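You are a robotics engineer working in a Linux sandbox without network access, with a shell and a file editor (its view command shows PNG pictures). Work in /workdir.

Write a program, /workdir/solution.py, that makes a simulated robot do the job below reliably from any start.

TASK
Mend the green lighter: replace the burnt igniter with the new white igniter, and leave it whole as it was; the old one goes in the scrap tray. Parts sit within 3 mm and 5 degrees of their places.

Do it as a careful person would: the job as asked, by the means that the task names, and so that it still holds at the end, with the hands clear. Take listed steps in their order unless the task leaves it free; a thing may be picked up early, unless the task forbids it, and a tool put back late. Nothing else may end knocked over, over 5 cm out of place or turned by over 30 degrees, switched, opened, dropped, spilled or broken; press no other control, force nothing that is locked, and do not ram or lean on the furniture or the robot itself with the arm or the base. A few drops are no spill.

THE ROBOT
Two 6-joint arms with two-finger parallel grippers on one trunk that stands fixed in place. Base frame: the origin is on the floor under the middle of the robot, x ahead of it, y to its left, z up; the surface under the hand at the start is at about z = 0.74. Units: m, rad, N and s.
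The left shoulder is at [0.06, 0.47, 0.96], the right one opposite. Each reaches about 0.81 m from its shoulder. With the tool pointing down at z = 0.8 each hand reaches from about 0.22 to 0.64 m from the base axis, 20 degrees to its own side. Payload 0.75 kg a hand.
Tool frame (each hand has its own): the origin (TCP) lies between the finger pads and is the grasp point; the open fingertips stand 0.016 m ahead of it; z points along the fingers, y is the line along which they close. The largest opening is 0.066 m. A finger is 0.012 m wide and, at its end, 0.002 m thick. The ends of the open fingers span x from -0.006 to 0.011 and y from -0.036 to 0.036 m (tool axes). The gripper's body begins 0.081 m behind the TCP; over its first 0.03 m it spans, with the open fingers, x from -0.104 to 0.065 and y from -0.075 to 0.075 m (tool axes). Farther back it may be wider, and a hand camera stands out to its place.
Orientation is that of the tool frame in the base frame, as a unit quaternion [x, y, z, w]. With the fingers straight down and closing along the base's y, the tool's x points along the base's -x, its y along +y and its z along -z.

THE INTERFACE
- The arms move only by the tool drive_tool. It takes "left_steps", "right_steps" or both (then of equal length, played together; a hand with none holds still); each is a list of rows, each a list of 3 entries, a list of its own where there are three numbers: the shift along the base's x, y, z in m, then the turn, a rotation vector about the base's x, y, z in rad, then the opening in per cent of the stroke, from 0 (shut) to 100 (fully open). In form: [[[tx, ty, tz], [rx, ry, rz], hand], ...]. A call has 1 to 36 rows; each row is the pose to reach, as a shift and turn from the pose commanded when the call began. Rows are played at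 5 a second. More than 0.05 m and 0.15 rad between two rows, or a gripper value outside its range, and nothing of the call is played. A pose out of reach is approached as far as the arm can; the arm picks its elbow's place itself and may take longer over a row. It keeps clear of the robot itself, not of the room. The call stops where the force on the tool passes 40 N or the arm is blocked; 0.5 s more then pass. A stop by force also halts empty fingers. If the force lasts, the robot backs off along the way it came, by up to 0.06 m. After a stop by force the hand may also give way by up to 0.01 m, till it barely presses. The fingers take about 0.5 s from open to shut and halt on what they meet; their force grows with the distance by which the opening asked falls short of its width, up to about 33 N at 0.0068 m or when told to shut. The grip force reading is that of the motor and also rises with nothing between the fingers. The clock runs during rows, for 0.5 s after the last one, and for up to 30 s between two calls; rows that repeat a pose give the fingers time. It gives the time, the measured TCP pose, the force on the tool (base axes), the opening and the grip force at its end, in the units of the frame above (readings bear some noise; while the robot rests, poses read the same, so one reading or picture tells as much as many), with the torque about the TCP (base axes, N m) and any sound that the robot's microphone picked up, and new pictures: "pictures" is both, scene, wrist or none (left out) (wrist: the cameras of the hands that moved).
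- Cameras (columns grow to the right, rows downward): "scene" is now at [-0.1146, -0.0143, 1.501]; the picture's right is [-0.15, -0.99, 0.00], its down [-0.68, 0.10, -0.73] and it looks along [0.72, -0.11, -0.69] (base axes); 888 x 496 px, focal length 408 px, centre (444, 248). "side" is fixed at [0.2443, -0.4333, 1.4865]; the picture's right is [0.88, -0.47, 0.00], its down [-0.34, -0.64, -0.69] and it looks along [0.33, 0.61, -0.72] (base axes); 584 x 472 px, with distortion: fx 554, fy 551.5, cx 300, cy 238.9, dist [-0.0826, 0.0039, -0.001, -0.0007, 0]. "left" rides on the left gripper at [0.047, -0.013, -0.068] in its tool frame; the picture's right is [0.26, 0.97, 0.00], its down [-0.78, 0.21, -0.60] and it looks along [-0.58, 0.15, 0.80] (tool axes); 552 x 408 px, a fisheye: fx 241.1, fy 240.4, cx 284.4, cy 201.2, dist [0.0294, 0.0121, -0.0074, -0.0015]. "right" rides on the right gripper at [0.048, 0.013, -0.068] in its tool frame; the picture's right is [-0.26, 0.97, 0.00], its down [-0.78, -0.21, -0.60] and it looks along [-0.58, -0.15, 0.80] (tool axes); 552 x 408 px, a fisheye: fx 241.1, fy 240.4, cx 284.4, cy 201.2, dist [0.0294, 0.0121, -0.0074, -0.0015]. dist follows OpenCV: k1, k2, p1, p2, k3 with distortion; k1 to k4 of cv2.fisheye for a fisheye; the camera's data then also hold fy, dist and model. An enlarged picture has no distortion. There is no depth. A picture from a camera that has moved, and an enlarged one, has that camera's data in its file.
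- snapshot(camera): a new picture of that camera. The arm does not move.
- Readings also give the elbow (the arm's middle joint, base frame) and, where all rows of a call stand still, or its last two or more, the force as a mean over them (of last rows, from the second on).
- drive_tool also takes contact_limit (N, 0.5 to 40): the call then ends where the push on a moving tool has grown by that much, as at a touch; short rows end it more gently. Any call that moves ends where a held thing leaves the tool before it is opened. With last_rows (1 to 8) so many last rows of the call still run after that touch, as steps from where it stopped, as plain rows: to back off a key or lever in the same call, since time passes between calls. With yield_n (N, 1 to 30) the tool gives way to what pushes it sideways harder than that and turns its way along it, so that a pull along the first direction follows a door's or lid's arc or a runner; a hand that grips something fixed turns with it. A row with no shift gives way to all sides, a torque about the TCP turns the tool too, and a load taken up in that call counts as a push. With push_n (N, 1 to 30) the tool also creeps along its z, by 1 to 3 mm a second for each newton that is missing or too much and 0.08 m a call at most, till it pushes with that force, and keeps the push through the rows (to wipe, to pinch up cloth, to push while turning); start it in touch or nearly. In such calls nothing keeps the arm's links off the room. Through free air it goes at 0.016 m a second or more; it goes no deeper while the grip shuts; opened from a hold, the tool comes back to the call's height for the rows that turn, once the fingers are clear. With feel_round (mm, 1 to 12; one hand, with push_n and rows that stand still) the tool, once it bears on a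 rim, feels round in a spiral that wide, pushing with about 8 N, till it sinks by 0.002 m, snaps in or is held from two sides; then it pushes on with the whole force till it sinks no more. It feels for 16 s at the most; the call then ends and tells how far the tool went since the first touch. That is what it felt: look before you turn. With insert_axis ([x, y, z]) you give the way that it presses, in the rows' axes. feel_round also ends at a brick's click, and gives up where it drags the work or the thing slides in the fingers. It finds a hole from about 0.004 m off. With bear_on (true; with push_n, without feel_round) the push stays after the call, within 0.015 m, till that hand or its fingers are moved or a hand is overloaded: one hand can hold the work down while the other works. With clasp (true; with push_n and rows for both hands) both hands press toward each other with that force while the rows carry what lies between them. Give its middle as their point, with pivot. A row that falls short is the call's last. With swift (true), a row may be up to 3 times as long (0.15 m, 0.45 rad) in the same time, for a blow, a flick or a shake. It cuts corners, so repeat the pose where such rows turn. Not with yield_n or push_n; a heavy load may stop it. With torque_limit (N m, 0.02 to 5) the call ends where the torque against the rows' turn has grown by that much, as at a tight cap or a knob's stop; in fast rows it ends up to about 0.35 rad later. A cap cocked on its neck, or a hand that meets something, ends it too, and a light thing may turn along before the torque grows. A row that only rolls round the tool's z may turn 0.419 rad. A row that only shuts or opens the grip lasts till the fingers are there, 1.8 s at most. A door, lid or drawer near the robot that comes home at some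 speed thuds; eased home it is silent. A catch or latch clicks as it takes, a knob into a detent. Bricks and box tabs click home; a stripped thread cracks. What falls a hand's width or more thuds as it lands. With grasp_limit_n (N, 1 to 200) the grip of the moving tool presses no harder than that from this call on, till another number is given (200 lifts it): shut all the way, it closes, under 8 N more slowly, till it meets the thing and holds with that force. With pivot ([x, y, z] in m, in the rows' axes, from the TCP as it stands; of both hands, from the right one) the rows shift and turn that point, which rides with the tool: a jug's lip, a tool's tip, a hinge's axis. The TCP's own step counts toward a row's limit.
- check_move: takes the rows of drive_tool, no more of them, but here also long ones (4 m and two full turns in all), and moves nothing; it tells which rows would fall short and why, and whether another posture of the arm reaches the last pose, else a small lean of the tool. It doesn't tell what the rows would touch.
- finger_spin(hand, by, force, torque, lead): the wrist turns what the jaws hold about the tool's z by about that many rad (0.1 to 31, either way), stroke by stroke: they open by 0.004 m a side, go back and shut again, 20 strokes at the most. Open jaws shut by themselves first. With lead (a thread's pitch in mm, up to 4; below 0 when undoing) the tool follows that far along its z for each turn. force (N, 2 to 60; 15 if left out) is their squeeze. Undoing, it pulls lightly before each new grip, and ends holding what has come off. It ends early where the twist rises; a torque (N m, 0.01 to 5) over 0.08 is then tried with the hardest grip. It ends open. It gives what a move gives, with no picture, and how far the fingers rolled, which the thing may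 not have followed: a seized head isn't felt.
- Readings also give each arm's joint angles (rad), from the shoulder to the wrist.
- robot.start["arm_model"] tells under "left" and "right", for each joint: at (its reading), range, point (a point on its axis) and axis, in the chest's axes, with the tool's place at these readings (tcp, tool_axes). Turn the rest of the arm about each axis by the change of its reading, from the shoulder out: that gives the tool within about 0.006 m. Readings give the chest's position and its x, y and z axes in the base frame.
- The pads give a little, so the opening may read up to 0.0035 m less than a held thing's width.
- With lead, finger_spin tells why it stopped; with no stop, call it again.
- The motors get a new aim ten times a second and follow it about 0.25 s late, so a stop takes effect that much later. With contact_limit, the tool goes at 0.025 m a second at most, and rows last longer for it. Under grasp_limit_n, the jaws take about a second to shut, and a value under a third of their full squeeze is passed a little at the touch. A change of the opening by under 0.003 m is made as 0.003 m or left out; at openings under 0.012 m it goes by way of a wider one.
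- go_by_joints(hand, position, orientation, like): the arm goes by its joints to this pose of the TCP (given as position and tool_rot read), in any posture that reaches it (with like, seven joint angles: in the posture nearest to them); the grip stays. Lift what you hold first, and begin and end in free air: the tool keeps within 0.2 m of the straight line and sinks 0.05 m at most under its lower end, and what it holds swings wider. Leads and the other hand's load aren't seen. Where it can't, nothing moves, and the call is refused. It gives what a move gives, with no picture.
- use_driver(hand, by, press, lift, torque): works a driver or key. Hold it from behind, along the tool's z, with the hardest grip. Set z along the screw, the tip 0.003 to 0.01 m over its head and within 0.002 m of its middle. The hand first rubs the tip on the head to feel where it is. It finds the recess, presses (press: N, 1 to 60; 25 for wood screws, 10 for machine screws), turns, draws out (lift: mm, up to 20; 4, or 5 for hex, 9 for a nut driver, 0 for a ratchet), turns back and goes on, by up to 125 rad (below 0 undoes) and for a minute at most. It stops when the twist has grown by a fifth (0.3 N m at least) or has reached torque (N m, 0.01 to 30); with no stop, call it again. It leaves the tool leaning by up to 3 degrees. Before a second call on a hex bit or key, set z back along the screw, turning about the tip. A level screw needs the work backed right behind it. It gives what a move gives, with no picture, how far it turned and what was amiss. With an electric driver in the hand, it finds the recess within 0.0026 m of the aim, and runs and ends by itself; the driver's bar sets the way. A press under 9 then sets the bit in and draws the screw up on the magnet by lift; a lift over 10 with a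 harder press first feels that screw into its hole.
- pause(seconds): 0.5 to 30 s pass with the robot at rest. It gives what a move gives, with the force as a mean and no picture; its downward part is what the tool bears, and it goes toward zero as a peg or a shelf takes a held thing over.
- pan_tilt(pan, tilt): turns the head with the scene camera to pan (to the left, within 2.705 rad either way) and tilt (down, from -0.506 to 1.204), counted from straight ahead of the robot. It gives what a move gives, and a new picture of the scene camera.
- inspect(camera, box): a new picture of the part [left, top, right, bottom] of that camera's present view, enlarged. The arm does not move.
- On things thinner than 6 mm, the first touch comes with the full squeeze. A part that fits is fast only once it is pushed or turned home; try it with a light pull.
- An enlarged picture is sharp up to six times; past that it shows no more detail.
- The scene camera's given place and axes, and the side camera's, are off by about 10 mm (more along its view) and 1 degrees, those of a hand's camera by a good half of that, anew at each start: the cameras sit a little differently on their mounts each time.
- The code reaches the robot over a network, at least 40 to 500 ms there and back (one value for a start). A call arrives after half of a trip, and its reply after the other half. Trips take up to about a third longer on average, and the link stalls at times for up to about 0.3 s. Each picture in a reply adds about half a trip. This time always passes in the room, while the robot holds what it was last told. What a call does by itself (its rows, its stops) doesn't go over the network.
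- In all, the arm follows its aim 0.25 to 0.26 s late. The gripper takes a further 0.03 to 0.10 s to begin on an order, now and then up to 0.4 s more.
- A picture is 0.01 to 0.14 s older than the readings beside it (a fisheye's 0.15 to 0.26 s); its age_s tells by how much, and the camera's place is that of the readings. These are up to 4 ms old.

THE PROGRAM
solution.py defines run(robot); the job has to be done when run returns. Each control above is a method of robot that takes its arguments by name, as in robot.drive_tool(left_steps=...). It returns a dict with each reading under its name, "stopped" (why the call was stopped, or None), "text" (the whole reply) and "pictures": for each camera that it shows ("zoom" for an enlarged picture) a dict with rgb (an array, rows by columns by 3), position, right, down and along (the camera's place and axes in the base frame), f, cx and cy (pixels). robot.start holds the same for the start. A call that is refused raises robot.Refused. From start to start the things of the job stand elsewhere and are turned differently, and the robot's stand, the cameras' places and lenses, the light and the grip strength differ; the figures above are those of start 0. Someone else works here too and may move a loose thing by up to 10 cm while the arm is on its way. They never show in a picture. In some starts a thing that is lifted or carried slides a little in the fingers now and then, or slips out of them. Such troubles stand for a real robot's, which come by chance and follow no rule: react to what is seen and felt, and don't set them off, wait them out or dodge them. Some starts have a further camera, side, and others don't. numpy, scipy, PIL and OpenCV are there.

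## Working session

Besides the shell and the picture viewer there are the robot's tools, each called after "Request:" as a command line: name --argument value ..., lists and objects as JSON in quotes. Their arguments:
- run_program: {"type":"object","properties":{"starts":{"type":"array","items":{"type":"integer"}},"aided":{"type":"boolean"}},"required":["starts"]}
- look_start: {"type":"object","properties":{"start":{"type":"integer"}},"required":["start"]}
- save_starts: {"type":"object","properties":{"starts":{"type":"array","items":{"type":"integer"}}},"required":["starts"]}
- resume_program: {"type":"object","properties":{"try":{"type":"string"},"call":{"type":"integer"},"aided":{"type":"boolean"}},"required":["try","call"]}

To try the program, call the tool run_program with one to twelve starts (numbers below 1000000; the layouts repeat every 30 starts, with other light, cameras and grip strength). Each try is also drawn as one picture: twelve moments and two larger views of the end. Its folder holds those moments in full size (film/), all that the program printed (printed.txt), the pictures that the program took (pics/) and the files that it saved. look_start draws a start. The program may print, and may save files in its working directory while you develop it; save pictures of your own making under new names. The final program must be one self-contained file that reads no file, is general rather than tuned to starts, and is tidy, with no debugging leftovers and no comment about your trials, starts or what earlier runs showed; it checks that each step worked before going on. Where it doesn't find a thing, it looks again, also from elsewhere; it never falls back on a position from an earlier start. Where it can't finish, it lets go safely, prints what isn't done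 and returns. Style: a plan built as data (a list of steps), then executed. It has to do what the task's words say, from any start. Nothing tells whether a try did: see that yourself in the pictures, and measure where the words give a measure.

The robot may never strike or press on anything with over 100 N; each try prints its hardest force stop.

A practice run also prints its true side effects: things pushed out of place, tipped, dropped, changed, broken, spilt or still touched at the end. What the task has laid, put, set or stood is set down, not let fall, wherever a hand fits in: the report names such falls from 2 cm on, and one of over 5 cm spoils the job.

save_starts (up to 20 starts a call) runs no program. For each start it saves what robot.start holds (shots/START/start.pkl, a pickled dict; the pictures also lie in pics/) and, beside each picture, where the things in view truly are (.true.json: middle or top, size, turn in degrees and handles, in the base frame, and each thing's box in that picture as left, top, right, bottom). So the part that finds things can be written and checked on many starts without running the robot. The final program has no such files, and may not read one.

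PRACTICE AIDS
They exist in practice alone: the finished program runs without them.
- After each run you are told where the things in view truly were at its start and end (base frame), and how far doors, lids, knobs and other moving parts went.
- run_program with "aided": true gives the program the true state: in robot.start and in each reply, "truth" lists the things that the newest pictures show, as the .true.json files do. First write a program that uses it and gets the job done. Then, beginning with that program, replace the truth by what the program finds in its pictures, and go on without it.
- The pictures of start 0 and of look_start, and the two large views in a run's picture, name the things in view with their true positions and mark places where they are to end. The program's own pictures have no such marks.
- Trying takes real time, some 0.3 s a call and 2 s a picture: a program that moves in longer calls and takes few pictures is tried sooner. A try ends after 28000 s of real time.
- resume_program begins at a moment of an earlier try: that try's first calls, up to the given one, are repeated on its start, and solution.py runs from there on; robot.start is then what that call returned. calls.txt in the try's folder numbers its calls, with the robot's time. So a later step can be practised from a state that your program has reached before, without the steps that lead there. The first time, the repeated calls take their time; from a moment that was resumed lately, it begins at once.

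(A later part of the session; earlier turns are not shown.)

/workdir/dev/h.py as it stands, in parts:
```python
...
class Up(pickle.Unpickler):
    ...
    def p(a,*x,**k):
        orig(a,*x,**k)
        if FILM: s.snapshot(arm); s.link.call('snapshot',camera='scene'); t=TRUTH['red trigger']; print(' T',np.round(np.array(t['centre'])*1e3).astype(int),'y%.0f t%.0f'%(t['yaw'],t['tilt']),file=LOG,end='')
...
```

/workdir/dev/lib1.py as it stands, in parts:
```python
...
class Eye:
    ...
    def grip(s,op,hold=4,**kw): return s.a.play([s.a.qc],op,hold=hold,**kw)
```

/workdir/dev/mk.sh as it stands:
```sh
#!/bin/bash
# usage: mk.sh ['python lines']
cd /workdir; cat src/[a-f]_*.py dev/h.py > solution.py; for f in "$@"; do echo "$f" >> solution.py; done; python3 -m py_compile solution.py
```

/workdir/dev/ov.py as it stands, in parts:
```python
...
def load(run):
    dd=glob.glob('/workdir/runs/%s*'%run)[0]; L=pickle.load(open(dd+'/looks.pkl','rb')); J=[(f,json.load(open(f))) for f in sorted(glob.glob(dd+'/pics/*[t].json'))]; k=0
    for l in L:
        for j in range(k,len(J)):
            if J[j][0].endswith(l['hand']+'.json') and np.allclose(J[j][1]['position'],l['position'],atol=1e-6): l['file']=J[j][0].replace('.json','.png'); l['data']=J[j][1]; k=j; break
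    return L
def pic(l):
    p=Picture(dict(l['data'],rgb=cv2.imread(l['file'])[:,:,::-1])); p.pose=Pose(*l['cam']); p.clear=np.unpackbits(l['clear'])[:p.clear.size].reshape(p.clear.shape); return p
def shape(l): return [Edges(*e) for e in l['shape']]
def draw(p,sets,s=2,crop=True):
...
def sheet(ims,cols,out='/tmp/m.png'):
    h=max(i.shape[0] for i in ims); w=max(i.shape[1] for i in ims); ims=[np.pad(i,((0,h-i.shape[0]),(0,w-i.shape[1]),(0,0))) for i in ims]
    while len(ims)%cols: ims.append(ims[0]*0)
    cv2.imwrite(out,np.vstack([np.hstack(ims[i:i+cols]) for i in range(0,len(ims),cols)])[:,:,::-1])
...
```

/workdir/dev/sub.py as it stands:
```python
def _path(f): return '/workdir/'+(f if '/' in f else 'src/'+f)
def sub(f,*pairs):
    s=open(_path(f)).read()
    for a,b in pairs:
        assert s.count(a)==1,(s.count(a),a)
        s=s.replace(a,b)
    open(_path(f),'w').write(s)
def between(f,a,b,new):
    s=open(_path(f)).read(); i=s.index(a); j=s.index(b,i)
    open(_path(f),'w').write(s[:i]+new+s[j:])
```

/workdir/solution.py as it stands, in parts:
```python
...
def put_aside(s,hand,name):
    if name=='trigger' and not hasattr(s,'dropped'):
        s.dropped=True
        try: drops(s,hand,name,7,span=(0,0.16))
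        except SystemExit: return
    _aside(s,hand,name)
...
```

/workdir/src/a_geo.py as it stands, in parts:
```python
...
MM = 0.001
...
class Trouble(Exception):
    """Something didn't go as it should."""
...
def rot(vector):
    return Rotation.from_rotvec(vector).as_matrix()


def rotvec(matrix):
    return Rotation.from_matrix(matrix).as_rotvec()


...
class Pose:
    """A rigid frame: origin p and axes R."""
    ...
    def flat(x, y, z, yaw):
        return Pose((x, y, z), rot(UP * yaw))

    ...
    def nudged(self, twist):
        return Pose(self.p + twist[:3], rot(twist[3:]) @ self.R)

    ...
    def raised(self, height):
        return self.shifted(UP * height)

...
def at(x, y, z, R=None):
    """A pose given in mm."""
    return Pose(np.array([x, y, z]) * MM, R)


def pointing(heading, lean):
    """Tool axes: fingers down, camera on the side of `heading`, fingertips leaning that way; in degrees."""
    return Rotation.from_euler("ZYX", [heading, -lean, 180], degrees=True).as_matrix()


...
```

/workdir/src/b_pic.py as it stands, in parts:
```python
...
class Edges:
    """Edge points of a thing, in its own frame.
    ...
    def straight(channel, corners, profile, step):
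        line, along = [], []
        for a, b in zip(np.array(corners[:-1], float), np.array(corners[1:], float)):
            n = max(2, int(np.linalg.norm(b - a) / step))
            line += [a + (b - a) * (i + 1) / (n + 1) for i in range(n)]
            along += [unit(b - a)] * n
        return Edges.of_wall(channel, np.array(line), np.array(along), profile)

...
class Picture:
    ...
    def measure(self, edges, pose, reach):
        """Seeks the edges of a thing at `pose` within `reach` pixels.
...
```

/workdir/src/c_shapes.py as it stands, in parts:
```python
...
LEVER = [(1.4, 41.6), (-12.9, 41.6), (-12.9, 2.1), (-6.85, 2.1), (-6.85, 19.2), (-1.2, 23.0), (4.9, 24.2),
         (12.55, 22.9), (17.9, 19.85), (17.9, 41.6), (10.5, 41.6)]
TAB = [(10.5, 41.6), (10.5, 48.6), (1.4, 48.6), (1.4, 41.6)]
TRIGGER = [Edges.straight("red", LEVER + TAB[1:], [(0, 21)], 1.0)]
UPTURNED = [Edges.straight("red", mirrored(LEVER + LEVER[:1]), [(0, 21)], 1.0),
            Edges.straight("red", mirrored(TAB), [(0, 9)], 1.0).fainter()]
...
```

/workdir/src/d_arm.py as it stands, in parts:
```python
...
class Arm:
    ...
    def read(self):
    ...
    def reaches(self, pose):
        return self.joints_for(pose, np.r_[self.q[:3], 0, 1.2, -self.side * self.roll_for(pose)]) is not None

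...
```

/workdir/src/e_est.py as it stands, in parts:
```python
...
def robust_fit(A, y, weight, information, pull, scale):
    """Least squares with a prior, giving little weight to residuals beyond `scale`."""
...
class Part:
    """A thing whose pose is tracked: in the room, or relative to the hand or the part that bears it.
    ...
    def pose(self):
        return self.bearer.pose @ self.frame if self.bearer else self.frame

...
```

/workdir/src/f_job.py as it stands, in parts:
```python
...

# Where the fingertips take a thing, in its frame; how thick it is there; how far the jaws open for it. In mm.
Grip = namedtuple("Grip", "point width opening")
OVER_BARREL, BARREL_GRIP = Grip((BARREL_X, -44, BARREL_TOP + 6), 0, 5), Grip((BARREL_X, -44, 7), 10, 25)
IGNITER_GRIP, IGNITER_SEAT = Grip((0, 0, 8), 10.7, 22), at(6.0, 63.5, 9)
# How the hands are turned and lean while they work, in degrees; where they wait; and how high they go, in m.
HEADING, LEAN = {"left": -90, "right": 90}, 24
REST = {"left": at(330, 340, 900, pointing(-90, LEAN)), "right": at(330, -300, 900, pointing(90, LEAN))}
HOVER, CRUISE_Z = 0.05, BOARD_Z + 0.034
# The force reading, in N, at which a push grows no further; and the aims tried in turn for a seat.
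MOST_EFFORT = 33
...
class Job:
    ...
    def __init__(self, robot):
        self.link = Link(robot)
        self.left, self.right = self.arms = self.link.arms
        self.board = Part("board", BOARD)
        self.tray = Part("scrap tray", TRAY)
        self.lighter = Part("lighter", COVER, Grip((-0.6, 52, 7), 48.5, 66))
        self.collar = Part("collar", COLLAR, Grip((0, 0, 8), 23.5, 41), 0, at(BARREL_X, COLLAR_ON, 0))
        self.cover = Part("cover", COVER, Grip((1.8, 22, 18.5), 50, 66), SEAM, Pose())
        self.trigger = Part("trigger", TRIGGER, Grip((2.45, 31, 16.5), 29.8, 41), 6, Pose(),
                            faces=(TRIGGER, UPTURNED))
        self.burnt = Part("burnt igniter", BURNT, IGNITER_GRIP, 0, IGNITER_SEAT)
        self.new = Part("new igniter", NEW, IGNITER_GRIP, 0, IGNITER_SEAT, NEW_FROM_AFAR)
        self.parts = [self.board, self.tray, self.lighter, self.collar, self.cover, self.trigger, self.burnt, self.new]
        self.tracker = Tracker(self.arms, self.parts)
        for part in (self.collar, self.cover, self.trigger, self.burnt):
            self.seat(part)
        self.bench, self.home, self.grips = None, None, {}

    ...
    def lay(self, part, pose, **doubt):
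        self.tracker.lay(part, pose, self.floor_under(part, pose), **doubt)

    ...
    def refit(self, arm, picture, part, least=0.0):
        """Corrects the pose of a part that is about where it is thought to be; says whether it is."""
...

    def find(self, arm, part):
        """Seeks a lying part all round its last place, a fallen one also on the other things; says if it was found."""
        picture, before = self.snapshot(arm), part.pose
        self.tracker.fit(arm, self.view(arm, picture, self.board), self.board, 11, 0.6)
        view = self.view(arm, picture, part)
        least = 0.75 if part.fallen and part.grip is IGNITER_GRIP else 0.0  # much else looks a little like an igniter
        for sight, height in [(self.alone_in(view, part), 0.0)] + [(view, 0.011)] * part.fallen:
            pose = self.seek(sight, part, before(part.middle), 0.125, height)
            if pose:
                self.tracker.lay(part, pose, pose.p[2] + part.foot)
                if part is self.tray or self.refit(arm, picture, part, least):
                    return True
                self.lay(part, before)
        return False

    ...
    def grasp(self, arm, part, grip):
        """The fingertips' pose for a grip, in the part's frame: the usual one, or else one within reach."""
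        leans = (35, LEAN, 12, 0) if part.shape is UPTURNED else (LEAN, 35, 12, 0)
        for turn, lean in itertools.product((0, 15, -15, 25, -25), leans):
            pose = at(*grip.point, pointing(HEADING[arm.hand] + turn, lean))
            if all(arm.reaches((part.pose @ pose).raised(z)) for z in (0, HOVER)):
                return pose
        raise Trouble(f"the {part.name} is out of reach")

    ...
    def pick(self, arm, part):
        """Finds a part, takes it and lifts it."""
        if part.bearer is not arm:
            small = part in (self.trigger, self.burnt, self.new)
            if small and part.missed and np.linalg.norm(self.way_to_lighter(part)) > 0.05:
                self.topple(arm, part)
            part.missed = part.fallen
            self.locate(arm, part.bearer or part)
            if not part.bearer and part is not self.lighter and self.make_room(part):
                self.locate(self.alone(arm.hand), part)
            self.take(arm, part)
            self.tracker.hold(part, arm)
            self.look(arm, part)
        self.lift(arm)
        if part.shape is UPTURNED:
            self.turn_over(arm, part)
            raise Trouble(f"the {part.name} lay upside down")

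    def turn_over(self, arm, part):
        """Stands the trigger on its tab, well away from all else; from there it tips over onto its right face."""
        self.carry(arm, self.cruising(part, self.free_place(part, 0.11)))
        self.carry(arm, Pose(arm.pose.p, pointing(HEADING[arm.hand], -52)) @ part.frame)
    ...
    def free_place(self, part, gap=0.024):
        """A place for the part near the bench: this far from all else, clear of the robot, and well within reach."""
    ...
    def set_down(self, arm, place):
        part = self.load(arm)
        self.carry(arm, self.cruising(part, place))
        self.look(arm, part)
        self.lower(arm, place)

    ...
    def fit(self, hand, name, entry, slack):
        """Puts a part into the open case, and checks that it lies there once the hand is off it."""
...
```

View /tmp/m.png

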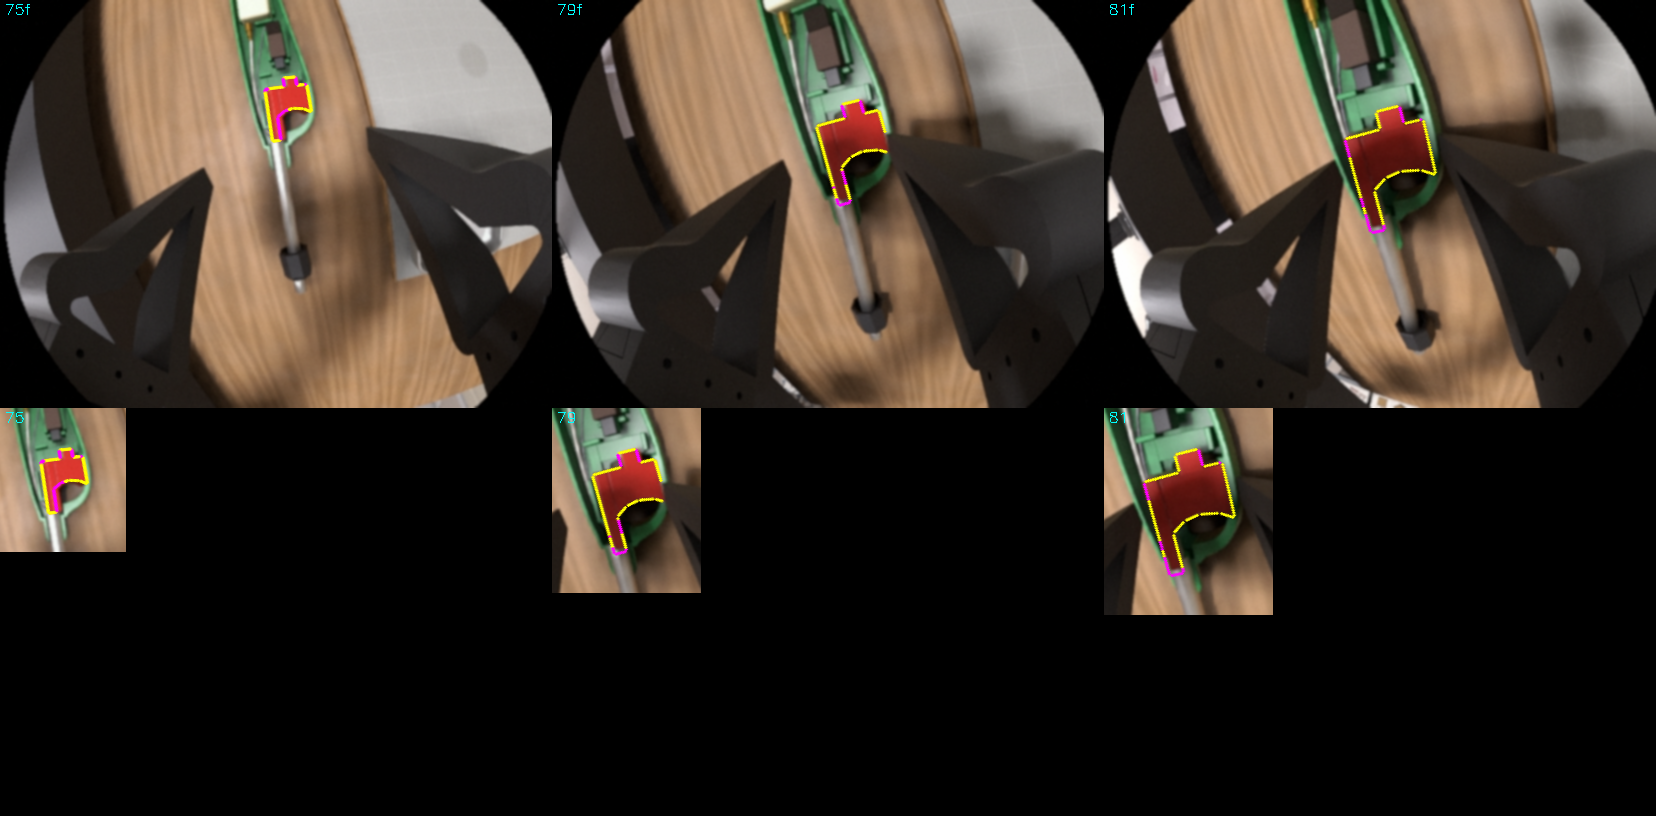

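```bash
cd /workdir; for s in 133 134 135 136 137 138; do echo == $s; grep "^drop" runs/105_start$s/printed.txt | while read a b c n rest; do echo "drop at $n $rest"; awk -v a=$n -v b=$((n+9)) '{ if (match($0,/#[0-9]+/)) k=substr($0,RSTART+1,RLENGTH-1)+0; if (k>a && k<=b) print }' runs/105_start$s/log.txt | grep "trigger" | grep -v TRUTH | sed 's/ d\[.*tipd\[[^]]*\]//' | cut -c1-110; done; done 2>&1 | head -130
```

```text
== 133
drop at 163 [369 -13 759] y-94 t14
    seek trigger 0.00 None
    seek trigger 0.86 [358.4 -38.5 745.0][0.0 0.0 -3.3]
    fit[69] #165 R trigger r4 ok 0.97 n148 chi5 [360.7 -40.6 749.6][-9.6 -9.4 -3.3]
    fit[70] #167 R trigger r4 ok 0.96 n146 chi1 [360.3 -40.5 751.1][-10.5 -11.1 -3.2]
    fit[72] #169 R trigger r4 ok 1.00 n152 chi0 [361.1 -40.5 751.6][-10.7 -11.2 -3.0]
drop at 190 [367 -14 756] y-93 t7
    seek trigger 0.00 None
    seek trigger 0.85 [357.9 -40.6 745.0][0.0 0.0 -3.3]
    fit[81] #192 R trigger r4 ok 0.98 n149 chi1 [357.5 -41.2 745.4][-5.3 -0.1 -3.9]
    fit[82] #194 R trigger r4 ok 0.99 n150 chi1 [356.9 -40.7 746.1][-5.8 0.2 -4.0]
    fit[84] #196 R trigger r4 ok 1.00 n152 chi0 [357.0 -40.6 746.5][-6.4 0.9 -3.9]
drop at 213 [373 -26 754] y-90 t26
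    seek trigger 0.00 None
    seek trigger 0.69 [366.5 -55.0 745.0][0.0 0.0 0.0]
    fit[91] #215 R trigger r4 NO 0.62 n95 chi2 
    fit[92] #215 R trigger r11 ok 0.69 n105 chi3 [362.0 -55.9 749.4][-3.8 12.3 -0.6]
    fit[93] #217 R trigger r4 NO 0.30 n40 chi2 
    fit[94] #217 R trigger r11 ok 0.69 n94 chi2 [362.3 -53.8 747.7][-7.6 20.5 1.6]
    fit[96] #219 R trigger r4 ok 0.98 n132 chi3 [360.9 -52.2 743.8][-3.9 22.4 1.0]
== 134
drop at 175 [374 -29 759] y-92 t0
    seek trigger 0.00 None
    seek trigger 0.79 [367.5 -53.7 745.0][0.0 0.0 0.0]
    fit[75] #177 R trigger r4 ok 1.00 n152 chi1 [366.8 -53.9 747.5][1.3 -1.0 -2.4]
    fit[76] #179 R trigger r4 ok 1.00 n152 chi0 [366.6 -53.5 747.1][0.7 -1.2 -2.5]
    fit[78] #181 R trigger r4 ok 1.00 n152 chi0 [366.5 -53.8 746.7][0.4 -0.6 -2.5]
drop at 210 [377 -41 760] y-92 t40
    seek trigger 0.02 None
    seek trigger 0.53 [367.7 -67.4 745.0][0.0 0.0 -6.5]
    fit[91] #212 R trigger r4 NO 0.41 n63 chi0 
    fit[92] #212 R trigger r11 NO 0.43 n65 chi1 
    fit[93] #212 R trigger r24 NO 0.38 n58 chi2 
    seek trigger 0.05 None
    seek trigger 0.53 [369.1 -70.0 745.0][0.0 0.0 -3.3]
    fit[95] #214 R trigger r4 NO 0.45 n69 chi1 
    fit[96] #214 R trigger r11 NO 0.47 n71 chi2 
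    fit[97] #214 R trigger r24 NO 0.45 n69 chi1 
    seek trigger 0.13 None
    seek trigger 0.70 [374.9 -66.3 745.0][0.0 0.0 9.8]
    fit[99] #216 R trigger r4 NO 0.64 n67 chi1 
    fit[100] #216 R trigger r11 ok 0.68 n71 chi2 [374.4 -65.2 751.2][5.1 -4.6 8.4]
    fit[101] #218 R trigger r4 NO 0.29 n44 chi1 
    fit[102] #218 R trigger r11 NO 0.38 n57 chi2 
    fit[103] #218 R trigger r24 NO 0.39 n59 chi1 
!!! the trigger isn't where it should be
== 135
drop at 166 [364 -30 754] y-94 t26
    seek trigger 0.00 None
    seek trigger 0.75 [360.2 -58.1 745.0][0.0 0.0 -3.3]
    fit[74] #168 R trigger r4 NO 0.69 n105 chi3 
    fit[75] #168 R trigger r11 ok 0.70 n106 chi3 [355.5 -59.3 750.1][-6.1 9.5 -5.6]
    fit[76] #170 R trigger r4 NO 0.60 n84 chi2 
    fit[77] #170 R trigger r11 ok 0.60 n85 chi0 [356.7 -59.1 750.5][-9.1 13.5 -2.4]
    fit[79] #172 R trigger r4 ok 0.78 n109 chi5 [357.0 -59.5 751.1][-12.1 21.1 -0.9]
== 136
drop at 174 [367 -27 754] y-89 t26
    seek trigger 0.00 None
    seek trigger 0.77 [363.7 -57.1 745.0][0.0 0.0 0.0]
    fit[72] #176 R trigger r4 ok 0.73 n111 chi2 [361.0 -57.9 747.0][-4.7 5.0 -1.0]
    fit[73] #178 R trigger r4 NO 0.59 n89 chi2 
    fit[74] #178 R trigger r11 NO 0.60 n91 chi1 
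    fit[75] #178 R trigger r24 NO 0.60 n91 chi1 
!!! the trigger isn't where it should be
    seek trigger 0.00 None
    seek trigger 0.76 [364.0 -57.2 745.0][0.0 0.0 0.0]
    fit[77] #180 R trigger r4 ok 0.72 n110 chi2 [361.4 -57.8 747.1][-4.7 5.1 -1.0]
    fit[78] #182 R trigger r4 NO 0.57 n81 chi2 
    fit[79] #182 R trigger r11 NO 0.59 n84 chi1 
    fit[80] #182 R trigger r24 ok 0.79 n115 chi2 [356.8 -55.1 743.6][-0.9 28.1 0.3]
== 137
drop at 166 [375 -18 754] y-89 t25
    seek trigger 0.00 None
    seek trigger 0.77 [372.5 -53.8 745.0][0.0 0.0 0.0]
    fit[75] #168 R trigger r4 ok 0.72 n109 chi3 [369.0 -54.3 747.0][-5.0 7.7 -0.2]
    fit[76] #170 R trigger r4 NO 0.64 n88 chi2 
    fit[77] #170 R trigger r11 ok 0.63 n86 chi1 [370.3 -52.9 747.4][-7.8 10.7 1.5]
    fit[79] #172 R trigger r4 ok 0.72 n97 chi3 [369.6 -53.3 748.0][-10.1 18.8 3.0]
== 138
drop at 172 [363 -34 755] y-113 t23
    seek trigger 0.00 None
    seek trigger 0.85 [345.7 -51.8 745.0][0.0 0.0 -26.2]
    fit[73] #174 R trigger r4 ok 0.86 n130 chi6 [342.3 -51.8 749.2][-6.8 16.4 -24.8]
    fit[74] #176 R trigger r4 ok 0.99 n140 chi1 [342.1 -51.3 748.1][-7.5 16.5 -23.7]
    fit[76] #178 R trigger r4 ok 1.00 n142 chi0 [342.9 -51.3 748.4][-7.6 17.3 -23.7]
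drop at 236 [377 -38 755] y-76 t30
    seek trigger 0.22 None
    seek trigger 0.69 [374.6 -59.6 745.0][0.0 0.0 9.8]
    fit[118] #238 R trigger r4 NO 0.51 n77 chi0 
    fit[119] #238 R trigger r11 NO 0.50 n76 chi0 
    fit[120] #238 R trigger r24 NO 0.55 n83 chi2 
    seek trigger 0.20 None
    seek trigger 0.63 [374.6 -60.4 745.0][0.0 0.0 9.8]
    fit[122] #240 R trigger r4 NO 0.57 n87 chi0 
    fit[123] #240 R trigger r11 NO 0.57 n87 chi0 
    fit[124] #240 R trigger r24 NO 0.59 n89 chi0 
    seek trigger 0.22 None
    seek trigger 0.69 [376.6 -57.6 745.0][0.0 0.0 16.4]
    fit[126] #242 R trigger r4 NO 0.65 n88 chi1 
    fit[127] #242 R trigger r11 ok 0.64 n87 chi0 [376.6 -57.0 746.7][0.2 -5.2 15.1]
    fit[128] #244 R trigger r4 NO 0.51 n77 chi1 
    fit[129] #244 R trigger r11 NO 0.57 n87 chi1 
    fit[130] #244 R trigger r24 NO 0.59 n90 chi0 
!!! the trigger isn't where it should be
drop at 341 [371 -42 755] y-101 t22
    seek trigger 0.17 None
    seek trigger 0.80 [360.0 -61.9 745.0][0.0 0.0 -13.1]
    fit[192] #343 R trigger r4 ok 0.84 n127 chi4 [356.7 -61.8 746.2][-9.1 9.5 -14.1]
    fit[193] #345 R trigger r4 ok 1.00 n142 chi3 [356.5 -61.9 747.6][-11.1 14.7 -11.9]
    fit[195] #347 R trigger r4 ok 0.99 n138 chi0 [356.5 -62.1 748.5][-11.7 16.6 -11.9]
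```

```bash
cd /workdir; cat > /tmp/t.py <<'EOF'
import sys; sys.argv=['x']; __name__='y'
exec(open('/workdir/dev/ov.py').read())
def fit1(p,shape,pose,reach,spread):
    info=np.diag(1/np.array(spread)**2); change=np.zeros(6)
    for r in [r for r in (48,34,24,16,11,8,6,4,3) if r<=reach]+[2,2]:
        m=[p.measure(e,pose,r) for e in shape]; X,sl,off,f=map(np.concatenate,zip(*m))
        A=np.c_[sl,np.cross(X-pose.p,sl)]; x,_=robust_fit(A,off,f*1.0,info,-info@change,r); pose=pose.nudged(x); change+=x
    return np.mean(f&(np.abs(A@x-off)<1)),pose
cases=[(133,69),(133,91),(134,91),(135,74),(136,72),(137,75),(138,73),(138,118),(138,192)]
ims=[]; mid=np.array([2.5,31,21])*MM
for s,i in cases:
    L=load('105_start%d'%s); l=L[i]; p=pic(l); P=Pose(*l['pose']); c=P(mid); P0=Pose.flat(c[0],c[1],0.766,P.yaw)
    res=[]
    for rx,ry in [(0,0),(0,25),(0,-25),(30,0),(-30,0),(0,45),(-25,25)]:
        q,Q=fit1(p,shape(l),P0@Pose((0,0,0),rot(np.radians([rx,ry,0])))@Pose(-mid),8,[0.003,0.003,0.005,0.2,0.2,0.1]); res.append((q,Q,(rx,ry)))
    print(s,i,*['%s %.2f'%(k,q) for q,Q,k in res]); q,Q,k=max(res,key=lambda r:r[0]); print('    ',np.round(Q(mid)*1e3,1),np.round(np.degrees(rotvec(Q.R)),1))
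    ims.append(draw(p,[(shape(l),Q)],3.0))
sheet(ims,5)
EOF
python3 /tmp/t.py
```

```text
133 69 (0, 0) 0.97 (0, 25) 0.81 (0, -25) 0.99 (30, 0) 0.65 (-30, 0) 0.99 (0, 45) 0.59 (-25, 25) 0.98
     [362.2  -7.  767.3] [-10.7 -11.5  -3. ]
133 91 (0, 0) 0.63 (0, 25) 0.70 (0, -25) 0.55 (30, 0) 0.57 (-30, 0) 0.68 (0, 45) 0.68 (-25, 25) 0.67
     [369.  -24.  769.3] [-4.9 16.  -0.8]
134 91 (0, 0) 0.42 (0, 25) 0.38 (0, -25) 0.42 (30, 0) 0.40 (-30, 0) 0.53 (0, 45) 0.34 (-25, 25) 0.39
     [374.4 -36.2 770.8] [-21.6  -3.1  -2.1]
135 74 (0, 0) 0.70 (0, 25) 0.72 (0, -25) 0.62 (30, 0) 0.62 (-30, 0) 0.69 (0, 45) 0.70 (-25, 25) 0.69
     [364.1 -27.2 768.5] [-6.9 13.8 -5.7]
136 72 (0, 0) 0.72 (0, 25) 0.71 (0, -25) 0.61 (30, 0) 0.64 (-30, 0) 0.68 (0, 45) 0.70 (-25, 25) 0.68
     [365.8 -25.4 765.4] [-5.3  6.6 -1. ]
137 75 (0, 0) 0.72 (0, 25) 0.72 (0, -25) 0.55 (30, 0) 0.61 (-30, 0) 0.70 (0, 45) 0.72 (-25, 25) 0.70
     [374.3 -21.7 765. ] [-5.4  9.  -0.1]
138 73 (0, 0) 0.87 (0, 25) 0.95 (0, -25) 0.70 (30, 0) 0.68 (-30, 0) 0.93 (0, 45) 0.96 (-25, 25) 0.95
     [363.4 -24.6 765.9] [ -7.1  22.7 -24.2]
138 118 (0, 0) 0.50 (0, 25) 0.53 (0, -25) 0.47 (30, 0) 0.53 (-30, 0) 0.64 (0, 45) 0.51 (-25, 25) 0.58
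     [371.8 -30.9 777.8] [-14.   13.8  12.4]
138 192 (0, 0) 0.84 (0, 25) 0.86 (0, -25) 0.68 (30, 0) 0.61 (-30, 0) 0.82 (0, 45) 0.84 (-25, 25) 0.82
     [370.1 -30.4 762.2] [ -8.8  14.  -13.9]
```

View /tmp/m.png

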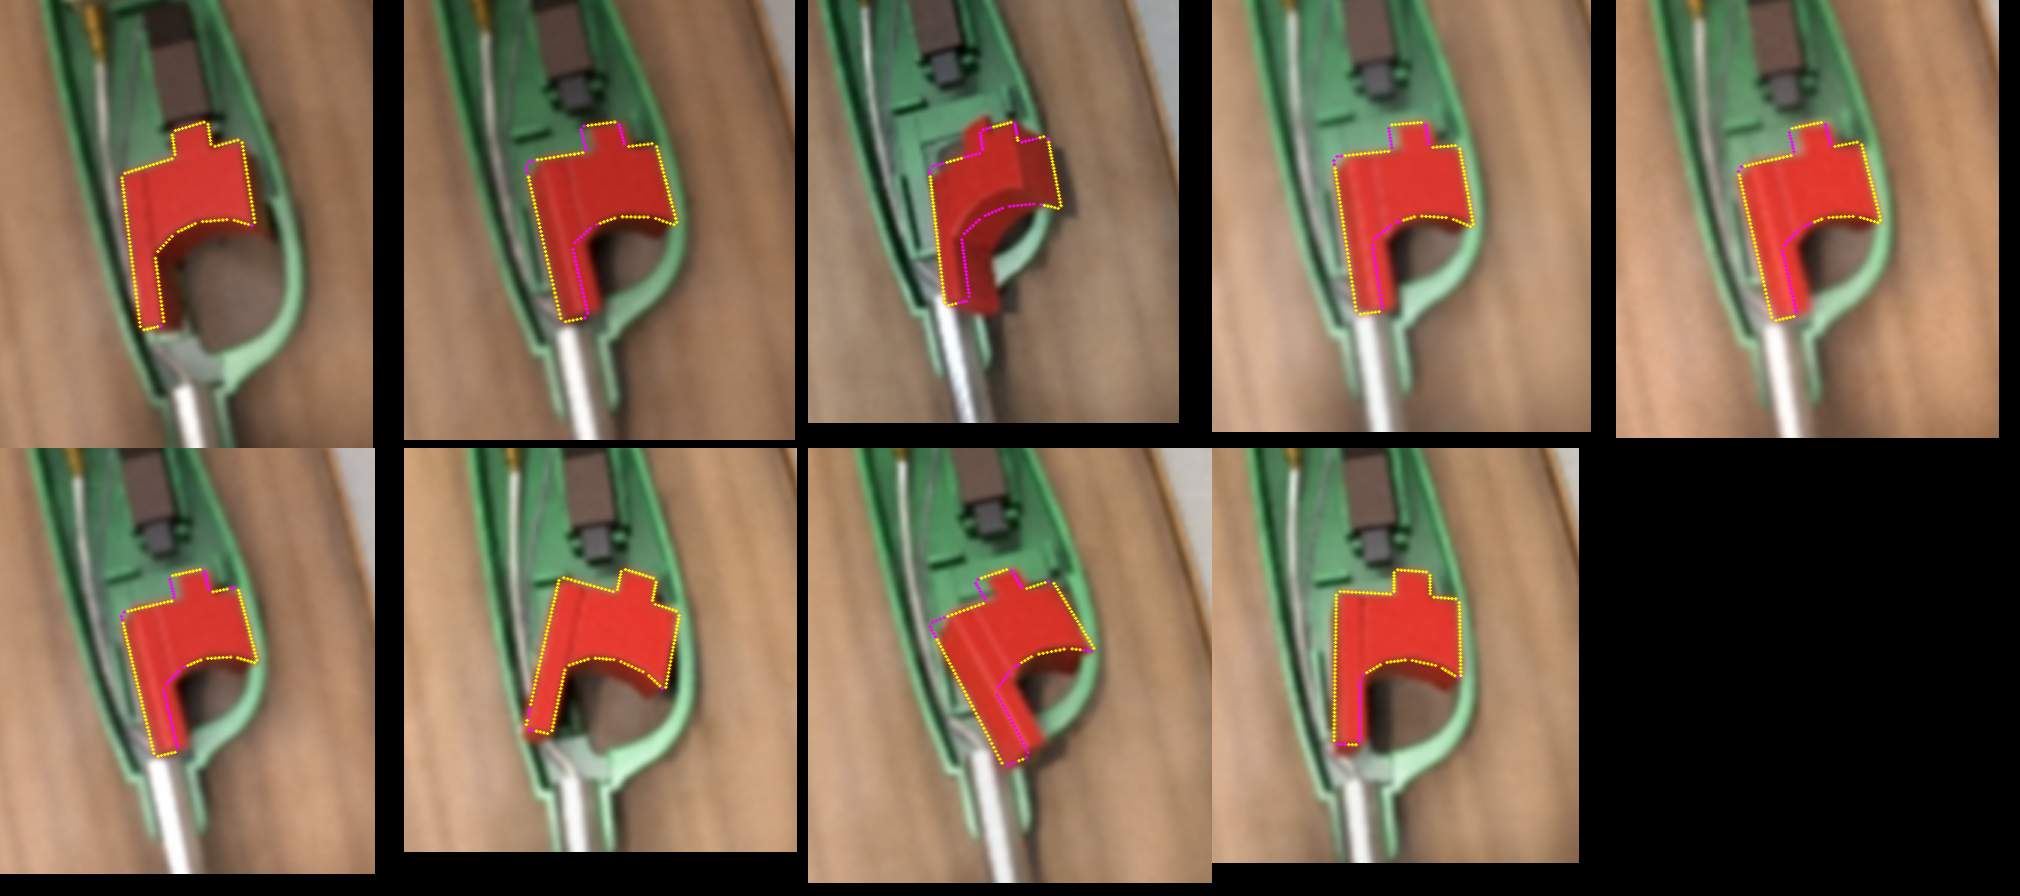

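```bash
cd /workdir; python3 - <<'EOF'
s=open('/tmp/t.py').read()
s=s.replace("ims=[]; mid","SOLID=[Edges.straight('red',LEVER,[(0,6),(0,21)],1.0),Edges.straight('red',TAB,[(0,18),(0,21)],1.0)]\nims=[]; mid").replace("shape(l)","SOLID")
s=s.replace("[(0,0),(0,25),(0,-25),(30,0),(-30,0),(0,45),(-25,25)]","[(0,0),(0,25),(0,-25),(30,0),(-30,0),(0,-45)]").replace("print('    ',","print('    ',np.round(np.degrees(rotvec(res[0][1].R)),1),")
open('/tmp/t2.py','w').write(s)
EOF
python3 /tmp/t2.py
```

```text
133 69 (0, 0) 0.66 (0, 25) 0.69 (0, -25) 0.85 (30, 0) 0.61 (-30, 0) 0.76 (0, -45) 0.84
     [-12.9  -5.1  -2.8] [361.   -4.9 760.1] [-13.4  -8.2  -2.6]
133 91 (0, 0) 0.74 (0, 25) 0.92 (0, -25) 0.62 (30, 0) 0.72 (-30, 0) 0.58 (0, -45) 0.20
     [  9.8 -10.6  -0.8] [370.6 -20.3 756.6] [ 2.  25.4  0. ]
134 91 (0, 0) 0.75 (0, 25) 0.45 (0, -25) 0.93 (30, 0) 0.42 (-30, 0) 0.95 (0, -45) 0.88
     [-14.8 -30.9  -0.3] [368.7 -31.2 760. ] [-24.8 -30.7   4.9]
135 74 (0, 0) 0.76 (0, 25) 0.89 (0, -25) 0.76 (30, 0) 0.64 (-30, 0) 0.64 (0, -45) 0.30
     [  3.9 -11.9  -4.8] [366.1 -25.5 758.3] [ 1.6 25.2 -4.7]
136 72 (0, 0) 0.74 (0, 25) 0.85 (0, -25) 0.74 (30, 0) 0.62 (-30, 0) 0.54 (0, -45) 0.58
     [  3.5 -12.5   0.1] [368.  -24.4 758.5] [ 1.6 25.7  0.6]
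137 75 (0, 0) 0.76 (0, 25) 0.92 (0, -25) 0.76 (30, 0) 0.71 (-30, 0) 0.66 (0, -45) 0.43
     [ 8.2 -5.6  0.1] [375.7 -19.8 756.3] [ 0.6 25.3  0.4]
138 73 (0, 0) 0.80 (0, 25) 0.93 (0, -25) 0.73 (30, 0) 0.74 (-30, 0) 0.79 (0, -45) 0.24
     [ -4.3   9.  -25.5] [363.3 -23.7 760.9] [ -2.4  19.6 -24.8]
138 118 (0, 0) 0.52 (0, 25) 0.89 (0, -25) 0.53 (30, 0) 0.45 (-30, 0) 0.70 (0, -45) 0.48
     [11.6 -1.6 13.4] [374.3 -24.7 759.4] [-6.7 27.3 13.2]
138 192 (0, 0) 0.79 (0, 25) 0.94 (0, -25) 0.74 (30, 0) 0.78 (-30, 0) 0.76 (0, -45) 0.53
     [ -2.7  -0.3 -14.8] [370.7 -29.6 757.6] [ -7.3  16.9 -12.9]
```

View /tmp/m.png

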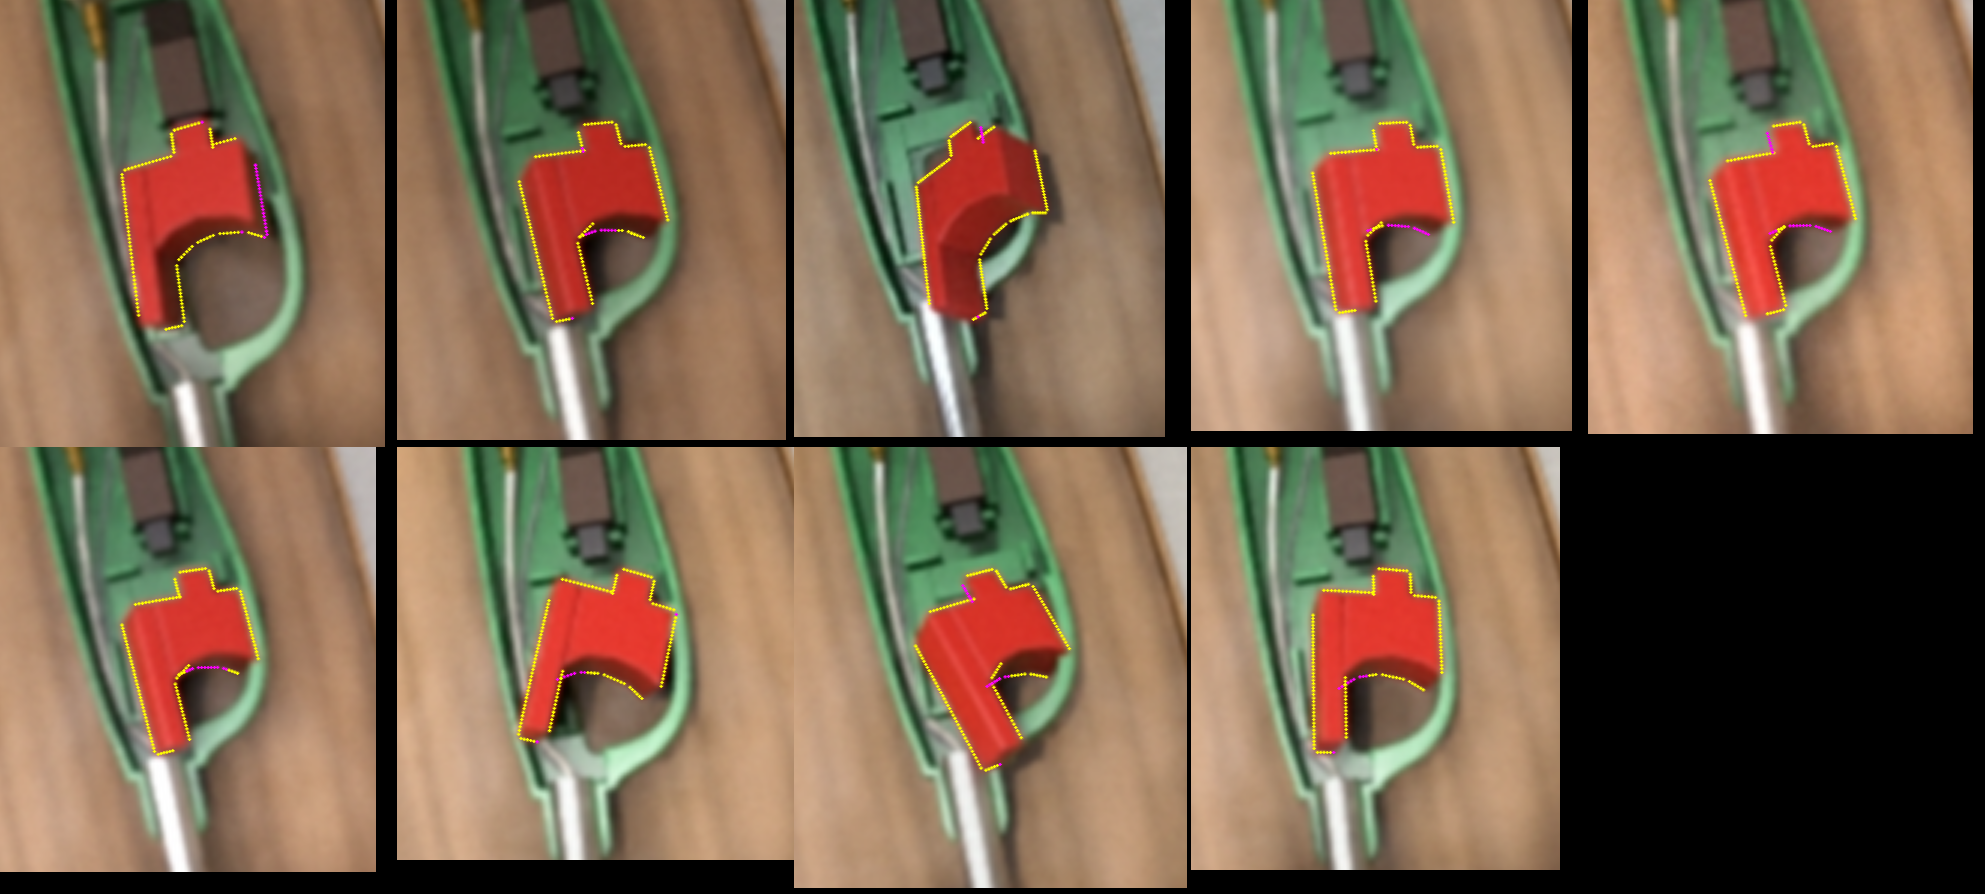

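```bash
cd /workdir; cat > /tmp/e.py <<'EOF'
exec(open('/workdir/dev/sub.py').read())
sub('src/c_shapes.py',
('''UPTURNED = [''','''ROLLED = [Edges.straight("red", LEVER, [(0, 6), (0, 21)], 1.0), Edges.straight("red", TAB, [(0, 18), (0, 21)], 1.0)]
UPTURNED = ['''))
sub('src/f_job.py',
('''# Where the fingertips take a thing, in its frame; how thick it is there; how far the jaws open for it. In mm.
Grip = namedtuple("Grip", "point width opening")
''','''# Where the fingertips take a thing, in its frame; how thick it is there; how far the jaws open for it (all in mm);
# and by how many degrees the hand is turned for it.
Grip = namedtuple("Grip", "point width opening turn", defaults=[0])
'''),
('''IGNITER_GRIP, IGNITER_SEAT = Grip((0, 0, 8), 10.7, 22), at(6.0, 63.5, 9)
''','''IGNITER_GRIP, IGNITER_SEAT = Grip((0, 0, 8), 10.7, 22), at(6.0, 63.5, 9)
BY_THE_SIDES, BY_THE_ENDS = Grip((2.45, 31, 16.5), 29.8, 41), Grip((-10, 21.85, 17), 39.5, 50, 90)
# How a fallen trigger may lie: its outline, its grip, its roll in degrees, and the share of its edges that must fit.
TRIGGER_LIES = [(TRIGGER, BY_THE_SIDES, 0, 0.9), (ROLLED, BY_THE_ENDS, 25, 0.8), (ROLLED, BY_THE_SIDES, -25, 0.8),
                (TRIGGER, BY_THE_SIDES, 0, 0.0)]
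'''),
('''Part("trigger", TRIGGER, Grip((2.45, 31, 16.5), 29.8, 41), 6, Pose(),
                            faces=(TRIGGER, UPTURNED))''','''Part("trigger", TRIGGER, BY_THE_SIDES, 6, Pose(), faces=(TRIGGER, UPTURNED))'''),
('''    def find(self, arm, part):
''','''    def lies(self, part):
        """The ways in which a part may lie, in the order in which they are tried."""
        if part is not self.trigger:
            doubtful = part.fallen and part.grip is IGNITER_GRIP  # much else looks a little like an igniter
            return [(part.shape, part.grip, 0, 0.75 * doubtful)]
        if part.shape is UPTURNED:
            return [(UPTURNED, BY_THE_SIDES, 0, 0.0)]
        return TRIGGER_LIES if part.fallen else TRIGGER_LIES[-1:]

    def find(self, arm, part):
'''),
('''        least = 0.75 if part.fallen and part.grip is IGNITER_GRIP else 0.0  # much else looks a little like an igniter
''',''),
('''            if pose:
                self.tracker.lay(part, pose, pose.p[2] + part.foot)
                if part is self.tray or self.refit(arm, picture, part, least):
''','''            for part.shape, part.grip, roll, least in self.lies(part) if pose else ():
                self.tracker.lay(part, pose, pose.p[2] + part.foot)
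                part.frame @= Pose(part.middle, rot(np.radians([0, roll, 0]))) @ Pose(-part.middle)
                if part is self.tray or self.refit(arm, picture, part, least):
'''),
('''            pose = at(*grip.point, pointing(HEADING[arm.hand] + turn, lean))
            if all(arm.reaches((part.pose @ pose).raised(z)) for z in (0, HOVER)):
''','''            pose = at(*grip.point, pointing(HEADING[arm.hand] + grip.turn + turn, lean))
            clear_of_table = (part.pose @ pose).R[2, 0] < np.sin(np.radians(39))
            if clear_of_table and all(arm.reaches((part.pose @ pose).raised(z)) for z in (0, HOVER)):
'''),
('''            raise Trouble(f"the {part.name} lay upside down")
''','''            raise Trouble(f"the {part.name} lay upside down")
        if part.shape is ROLLED:
            self.set_down(arm, self.free_place(part))
            raise Trouble(f"the {part.name} lay askew")
'''))
EOF
python3 /tmp/e.py; sed -n 95,135p src/f_job.py; awk 'length>120' src/*.py; grep -n "drop" runs/105_start13*/printed.txt
```

```text
                raise Trouble(f"the {part.name} isn't where it should be")
        self.tracker.fit(arm, self.view(arm, picture, self.board), self.board, 6, 0.6)

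    def seek(self, picture, part, centre, radius, height=0.0):
        """Where the part lies in a picture, `height` above the surface; or None."""
        shapes = part.fallen and part.faces or [part.shape if picture.fisheye else part.from_afar or part.shape]
        nearly_square = part in (self.collar, self.tray)
        turn = np.radians(40 if nearly_square else 180 if part.fallen else 90)
        floor = self.floor_under(part, Pose(centre - part.middle))
        for _ in range(2):
            centre = np.r_[centre[:2], floor + height - part.foot]
            score, pose, shape = max(((*picture.seek(shape, centre, radius, turn), shape) for shape in shapes),
                                     key=lambda match: match[0])
            if floor == self.floor_under(part, pose):
                break
            floor = self.floor_under(part, pose)
        self.score = score
        if part.faces and score > 0.45:
            part.shape = shape
        return pose if score > 0.45 else None

    def alone_in(self, picture, part):
        """The picture without the other known things that could be taken for this part."""
        others = [other for other in self.parts[2:] if other is not part and other.frame and not other.bearer]
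        return picture if part is self.collar else picture.without(*(other.body for other in others))

    def lies(self, part):
        """The ways in which a part may lie, in the order in which they are tried."""
        if part is not self.trigger:
            doubtful = part.fallen and part.grip is IGNITER_GRIP  # much else looks a little like an igniter
            return [(part.shape, part.grip, 0, 0.75 * doubtful)]
        if part.shape is UPTURNED:
            return [(UPTURNED, BY_THE_SIDES, 0, 0.0)]
        return TRIGGER_LIES if part.fallen else TRIGGER_LIES[-1:]

    def find(self, arm, part):
        """Seeks a lying part all round its last place, a fallen one also on the other things; says if it was found."""
        picture, before = self.snapshot(arm), part.pose
        self.tracker.fit(arm, self.view(arm, picture, self.board), self.board, 11, 0.6)
        view = self.view(arm, picture, part)
        for sight, height in [(self.alone_in(view, part), 0.0)] + [(view, 0.011)] * part.fallen:
runs/105_start133/printed.txt:1:drop 0.01 call 163 [369 -13 759] y-94 t14
runs/105_start133/printed.txt:2:drop 0.05 call 190 [367 -14 756] y-93 t7
runs/105_start133/printed.txt:3:drop 0.15 call 213 [373 -26 754] y-90 t26
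runs/105_start134/printed.txt:1:drop 0.02 call 175 [374 -29 759] y-92 t0
runs/105_start134/printed.txt:2:drop 0.10 call 210 [377 -41 760] y-92 t40
runs/105_start135/printed.txt:1:drop 0.09 call 166 [364 -30 754] y-94 t26
runs/105_start136/printed.txt:1:drop 0.07 call 174 [367 -27 754] y-89 t26
runs/105_start137/printed.txt:1:drop 0.10 call 166 [375 -18 754] y-89 t25
runs/105_start138/printed.txt:1:drop 0.09 call 172 [363 -34 755] y-113 t23
runs/105_start138/printed.txt:3:drop 0.13 call 236 [377 -38 755] y-76 t30
runs/105_start138/printed.txt:8:drop 0.09 call 341 [371 -42 755] y-101 t22
```

```bash
cd /workdir; sed -i 's/drops(s,hand,name,7,span=(0,0.16))/drops(s,hand,name,ND,span=(0.02,0.2))/' dev/drop5.txt; bash dev/mk.sh "$(cat dev/drop5.txt)" "ND=4" "def PATCH(j): del j.dropped" "RESUME=[('105_start133',52,5),('105_start134',51,5),('105_start135',50,5),('105_start136',50,5),('105_start137',50,5),('105_start138',52,5),('105_start138',51,5)]"; tail -4 solution.py
```

```text
PLAN[5]=(PLAN[5][0],put_aside,*PLAN[5][2:])
ND=4
def PATCH(j): del j.dropped
RESUME=[('105_start133',52,5),('105_start134',51,5),('105_start135',50,5),('105_start136',50,5),('105_start137',50,5),('105_start138',52,5),('105_start138',51,5)]
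```

Request:
resume_program --try "105_start135" --call 166 --aided true

```text
start 135: the program ran to its end; ended at 444 s after 208 calls; force stops 1, the hardest at 40 N; side effects: gl shell was pushed out of place; picture: runs/106_start135/film.png
truly, at the start (base frame, m): white igniter middle [0.485, 0.284, 0.757], turned -90.0 degrees; red trigger middle [0.575, 0.171, 0.764], turned -90.0 degrees; green case cover middle [0.572, 0.202, 0.771], turned -90.0 degrees; nose collar middle [0.565, 0.116, 0.764], turned 88.0 degrees; scrap tray top [0.485, -0.135, 0.755], turned -90.0 degrees; scrap tray middle [0.485, -0.135, 0.762], turned -90.0 degrees; gas lighter board middle [0.555, 0.12, 0.745], turned -90.0 degrees; green lighter middle [0.572, 0.146, 0.76], turned -90.0 degrees
truly, at the end (base frame, m): gas tank middle [0.357, 0.068, 0.752], turned -95.0 degrees; white igniter middle [0.485, 0.284, 0.757], turned -90.0 degrees; red trigger middle [0.36, -0.044, 0.762], turned -82.0 degrees; green case cover middle [0.37, 0.204, 0.746], turned -89.0 degrees; nose collar middle [0.339, -0.156, 0.752], turned 0.0 degrees; burnt igniter middle [0.366, 0.023, 0.755], turned -94.0 degrees; scrap tray top [0.485, -0.135, 0.755], turned -90.0 degrees; green lighter middle [0.355, -0.041, 0.749], turned -95.0 degrees; scrap tray middle [0.485, -0.135, 0.762], turned -90.0 degrees; gas lighter board middle [0.555, 0.12, 0.745], turned -90.0 degrees
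resumed ('105_start135', 50, 5)
  trouble the trigger lay askew
  trouble the trigger isn't where it should be
drop 0.03 call 229 [358 -21 757] y-97 t10
  trouble the trigger lay askew
drop 0.12 call 285 [359 -36 755] y-112 t25
  trouble the trigger lay askew
drop 0.19 call 336 [360 -44 762] y-82 t19
  trouble the right hand can't reach there
  trouble the right hand can't reach there
  trouble the right hand can't reach there
  trouble the right hand can't reach there
  trouble the right hand can't reach there
GAVE UP at call 374
5@166 6@374 cpu 41
```

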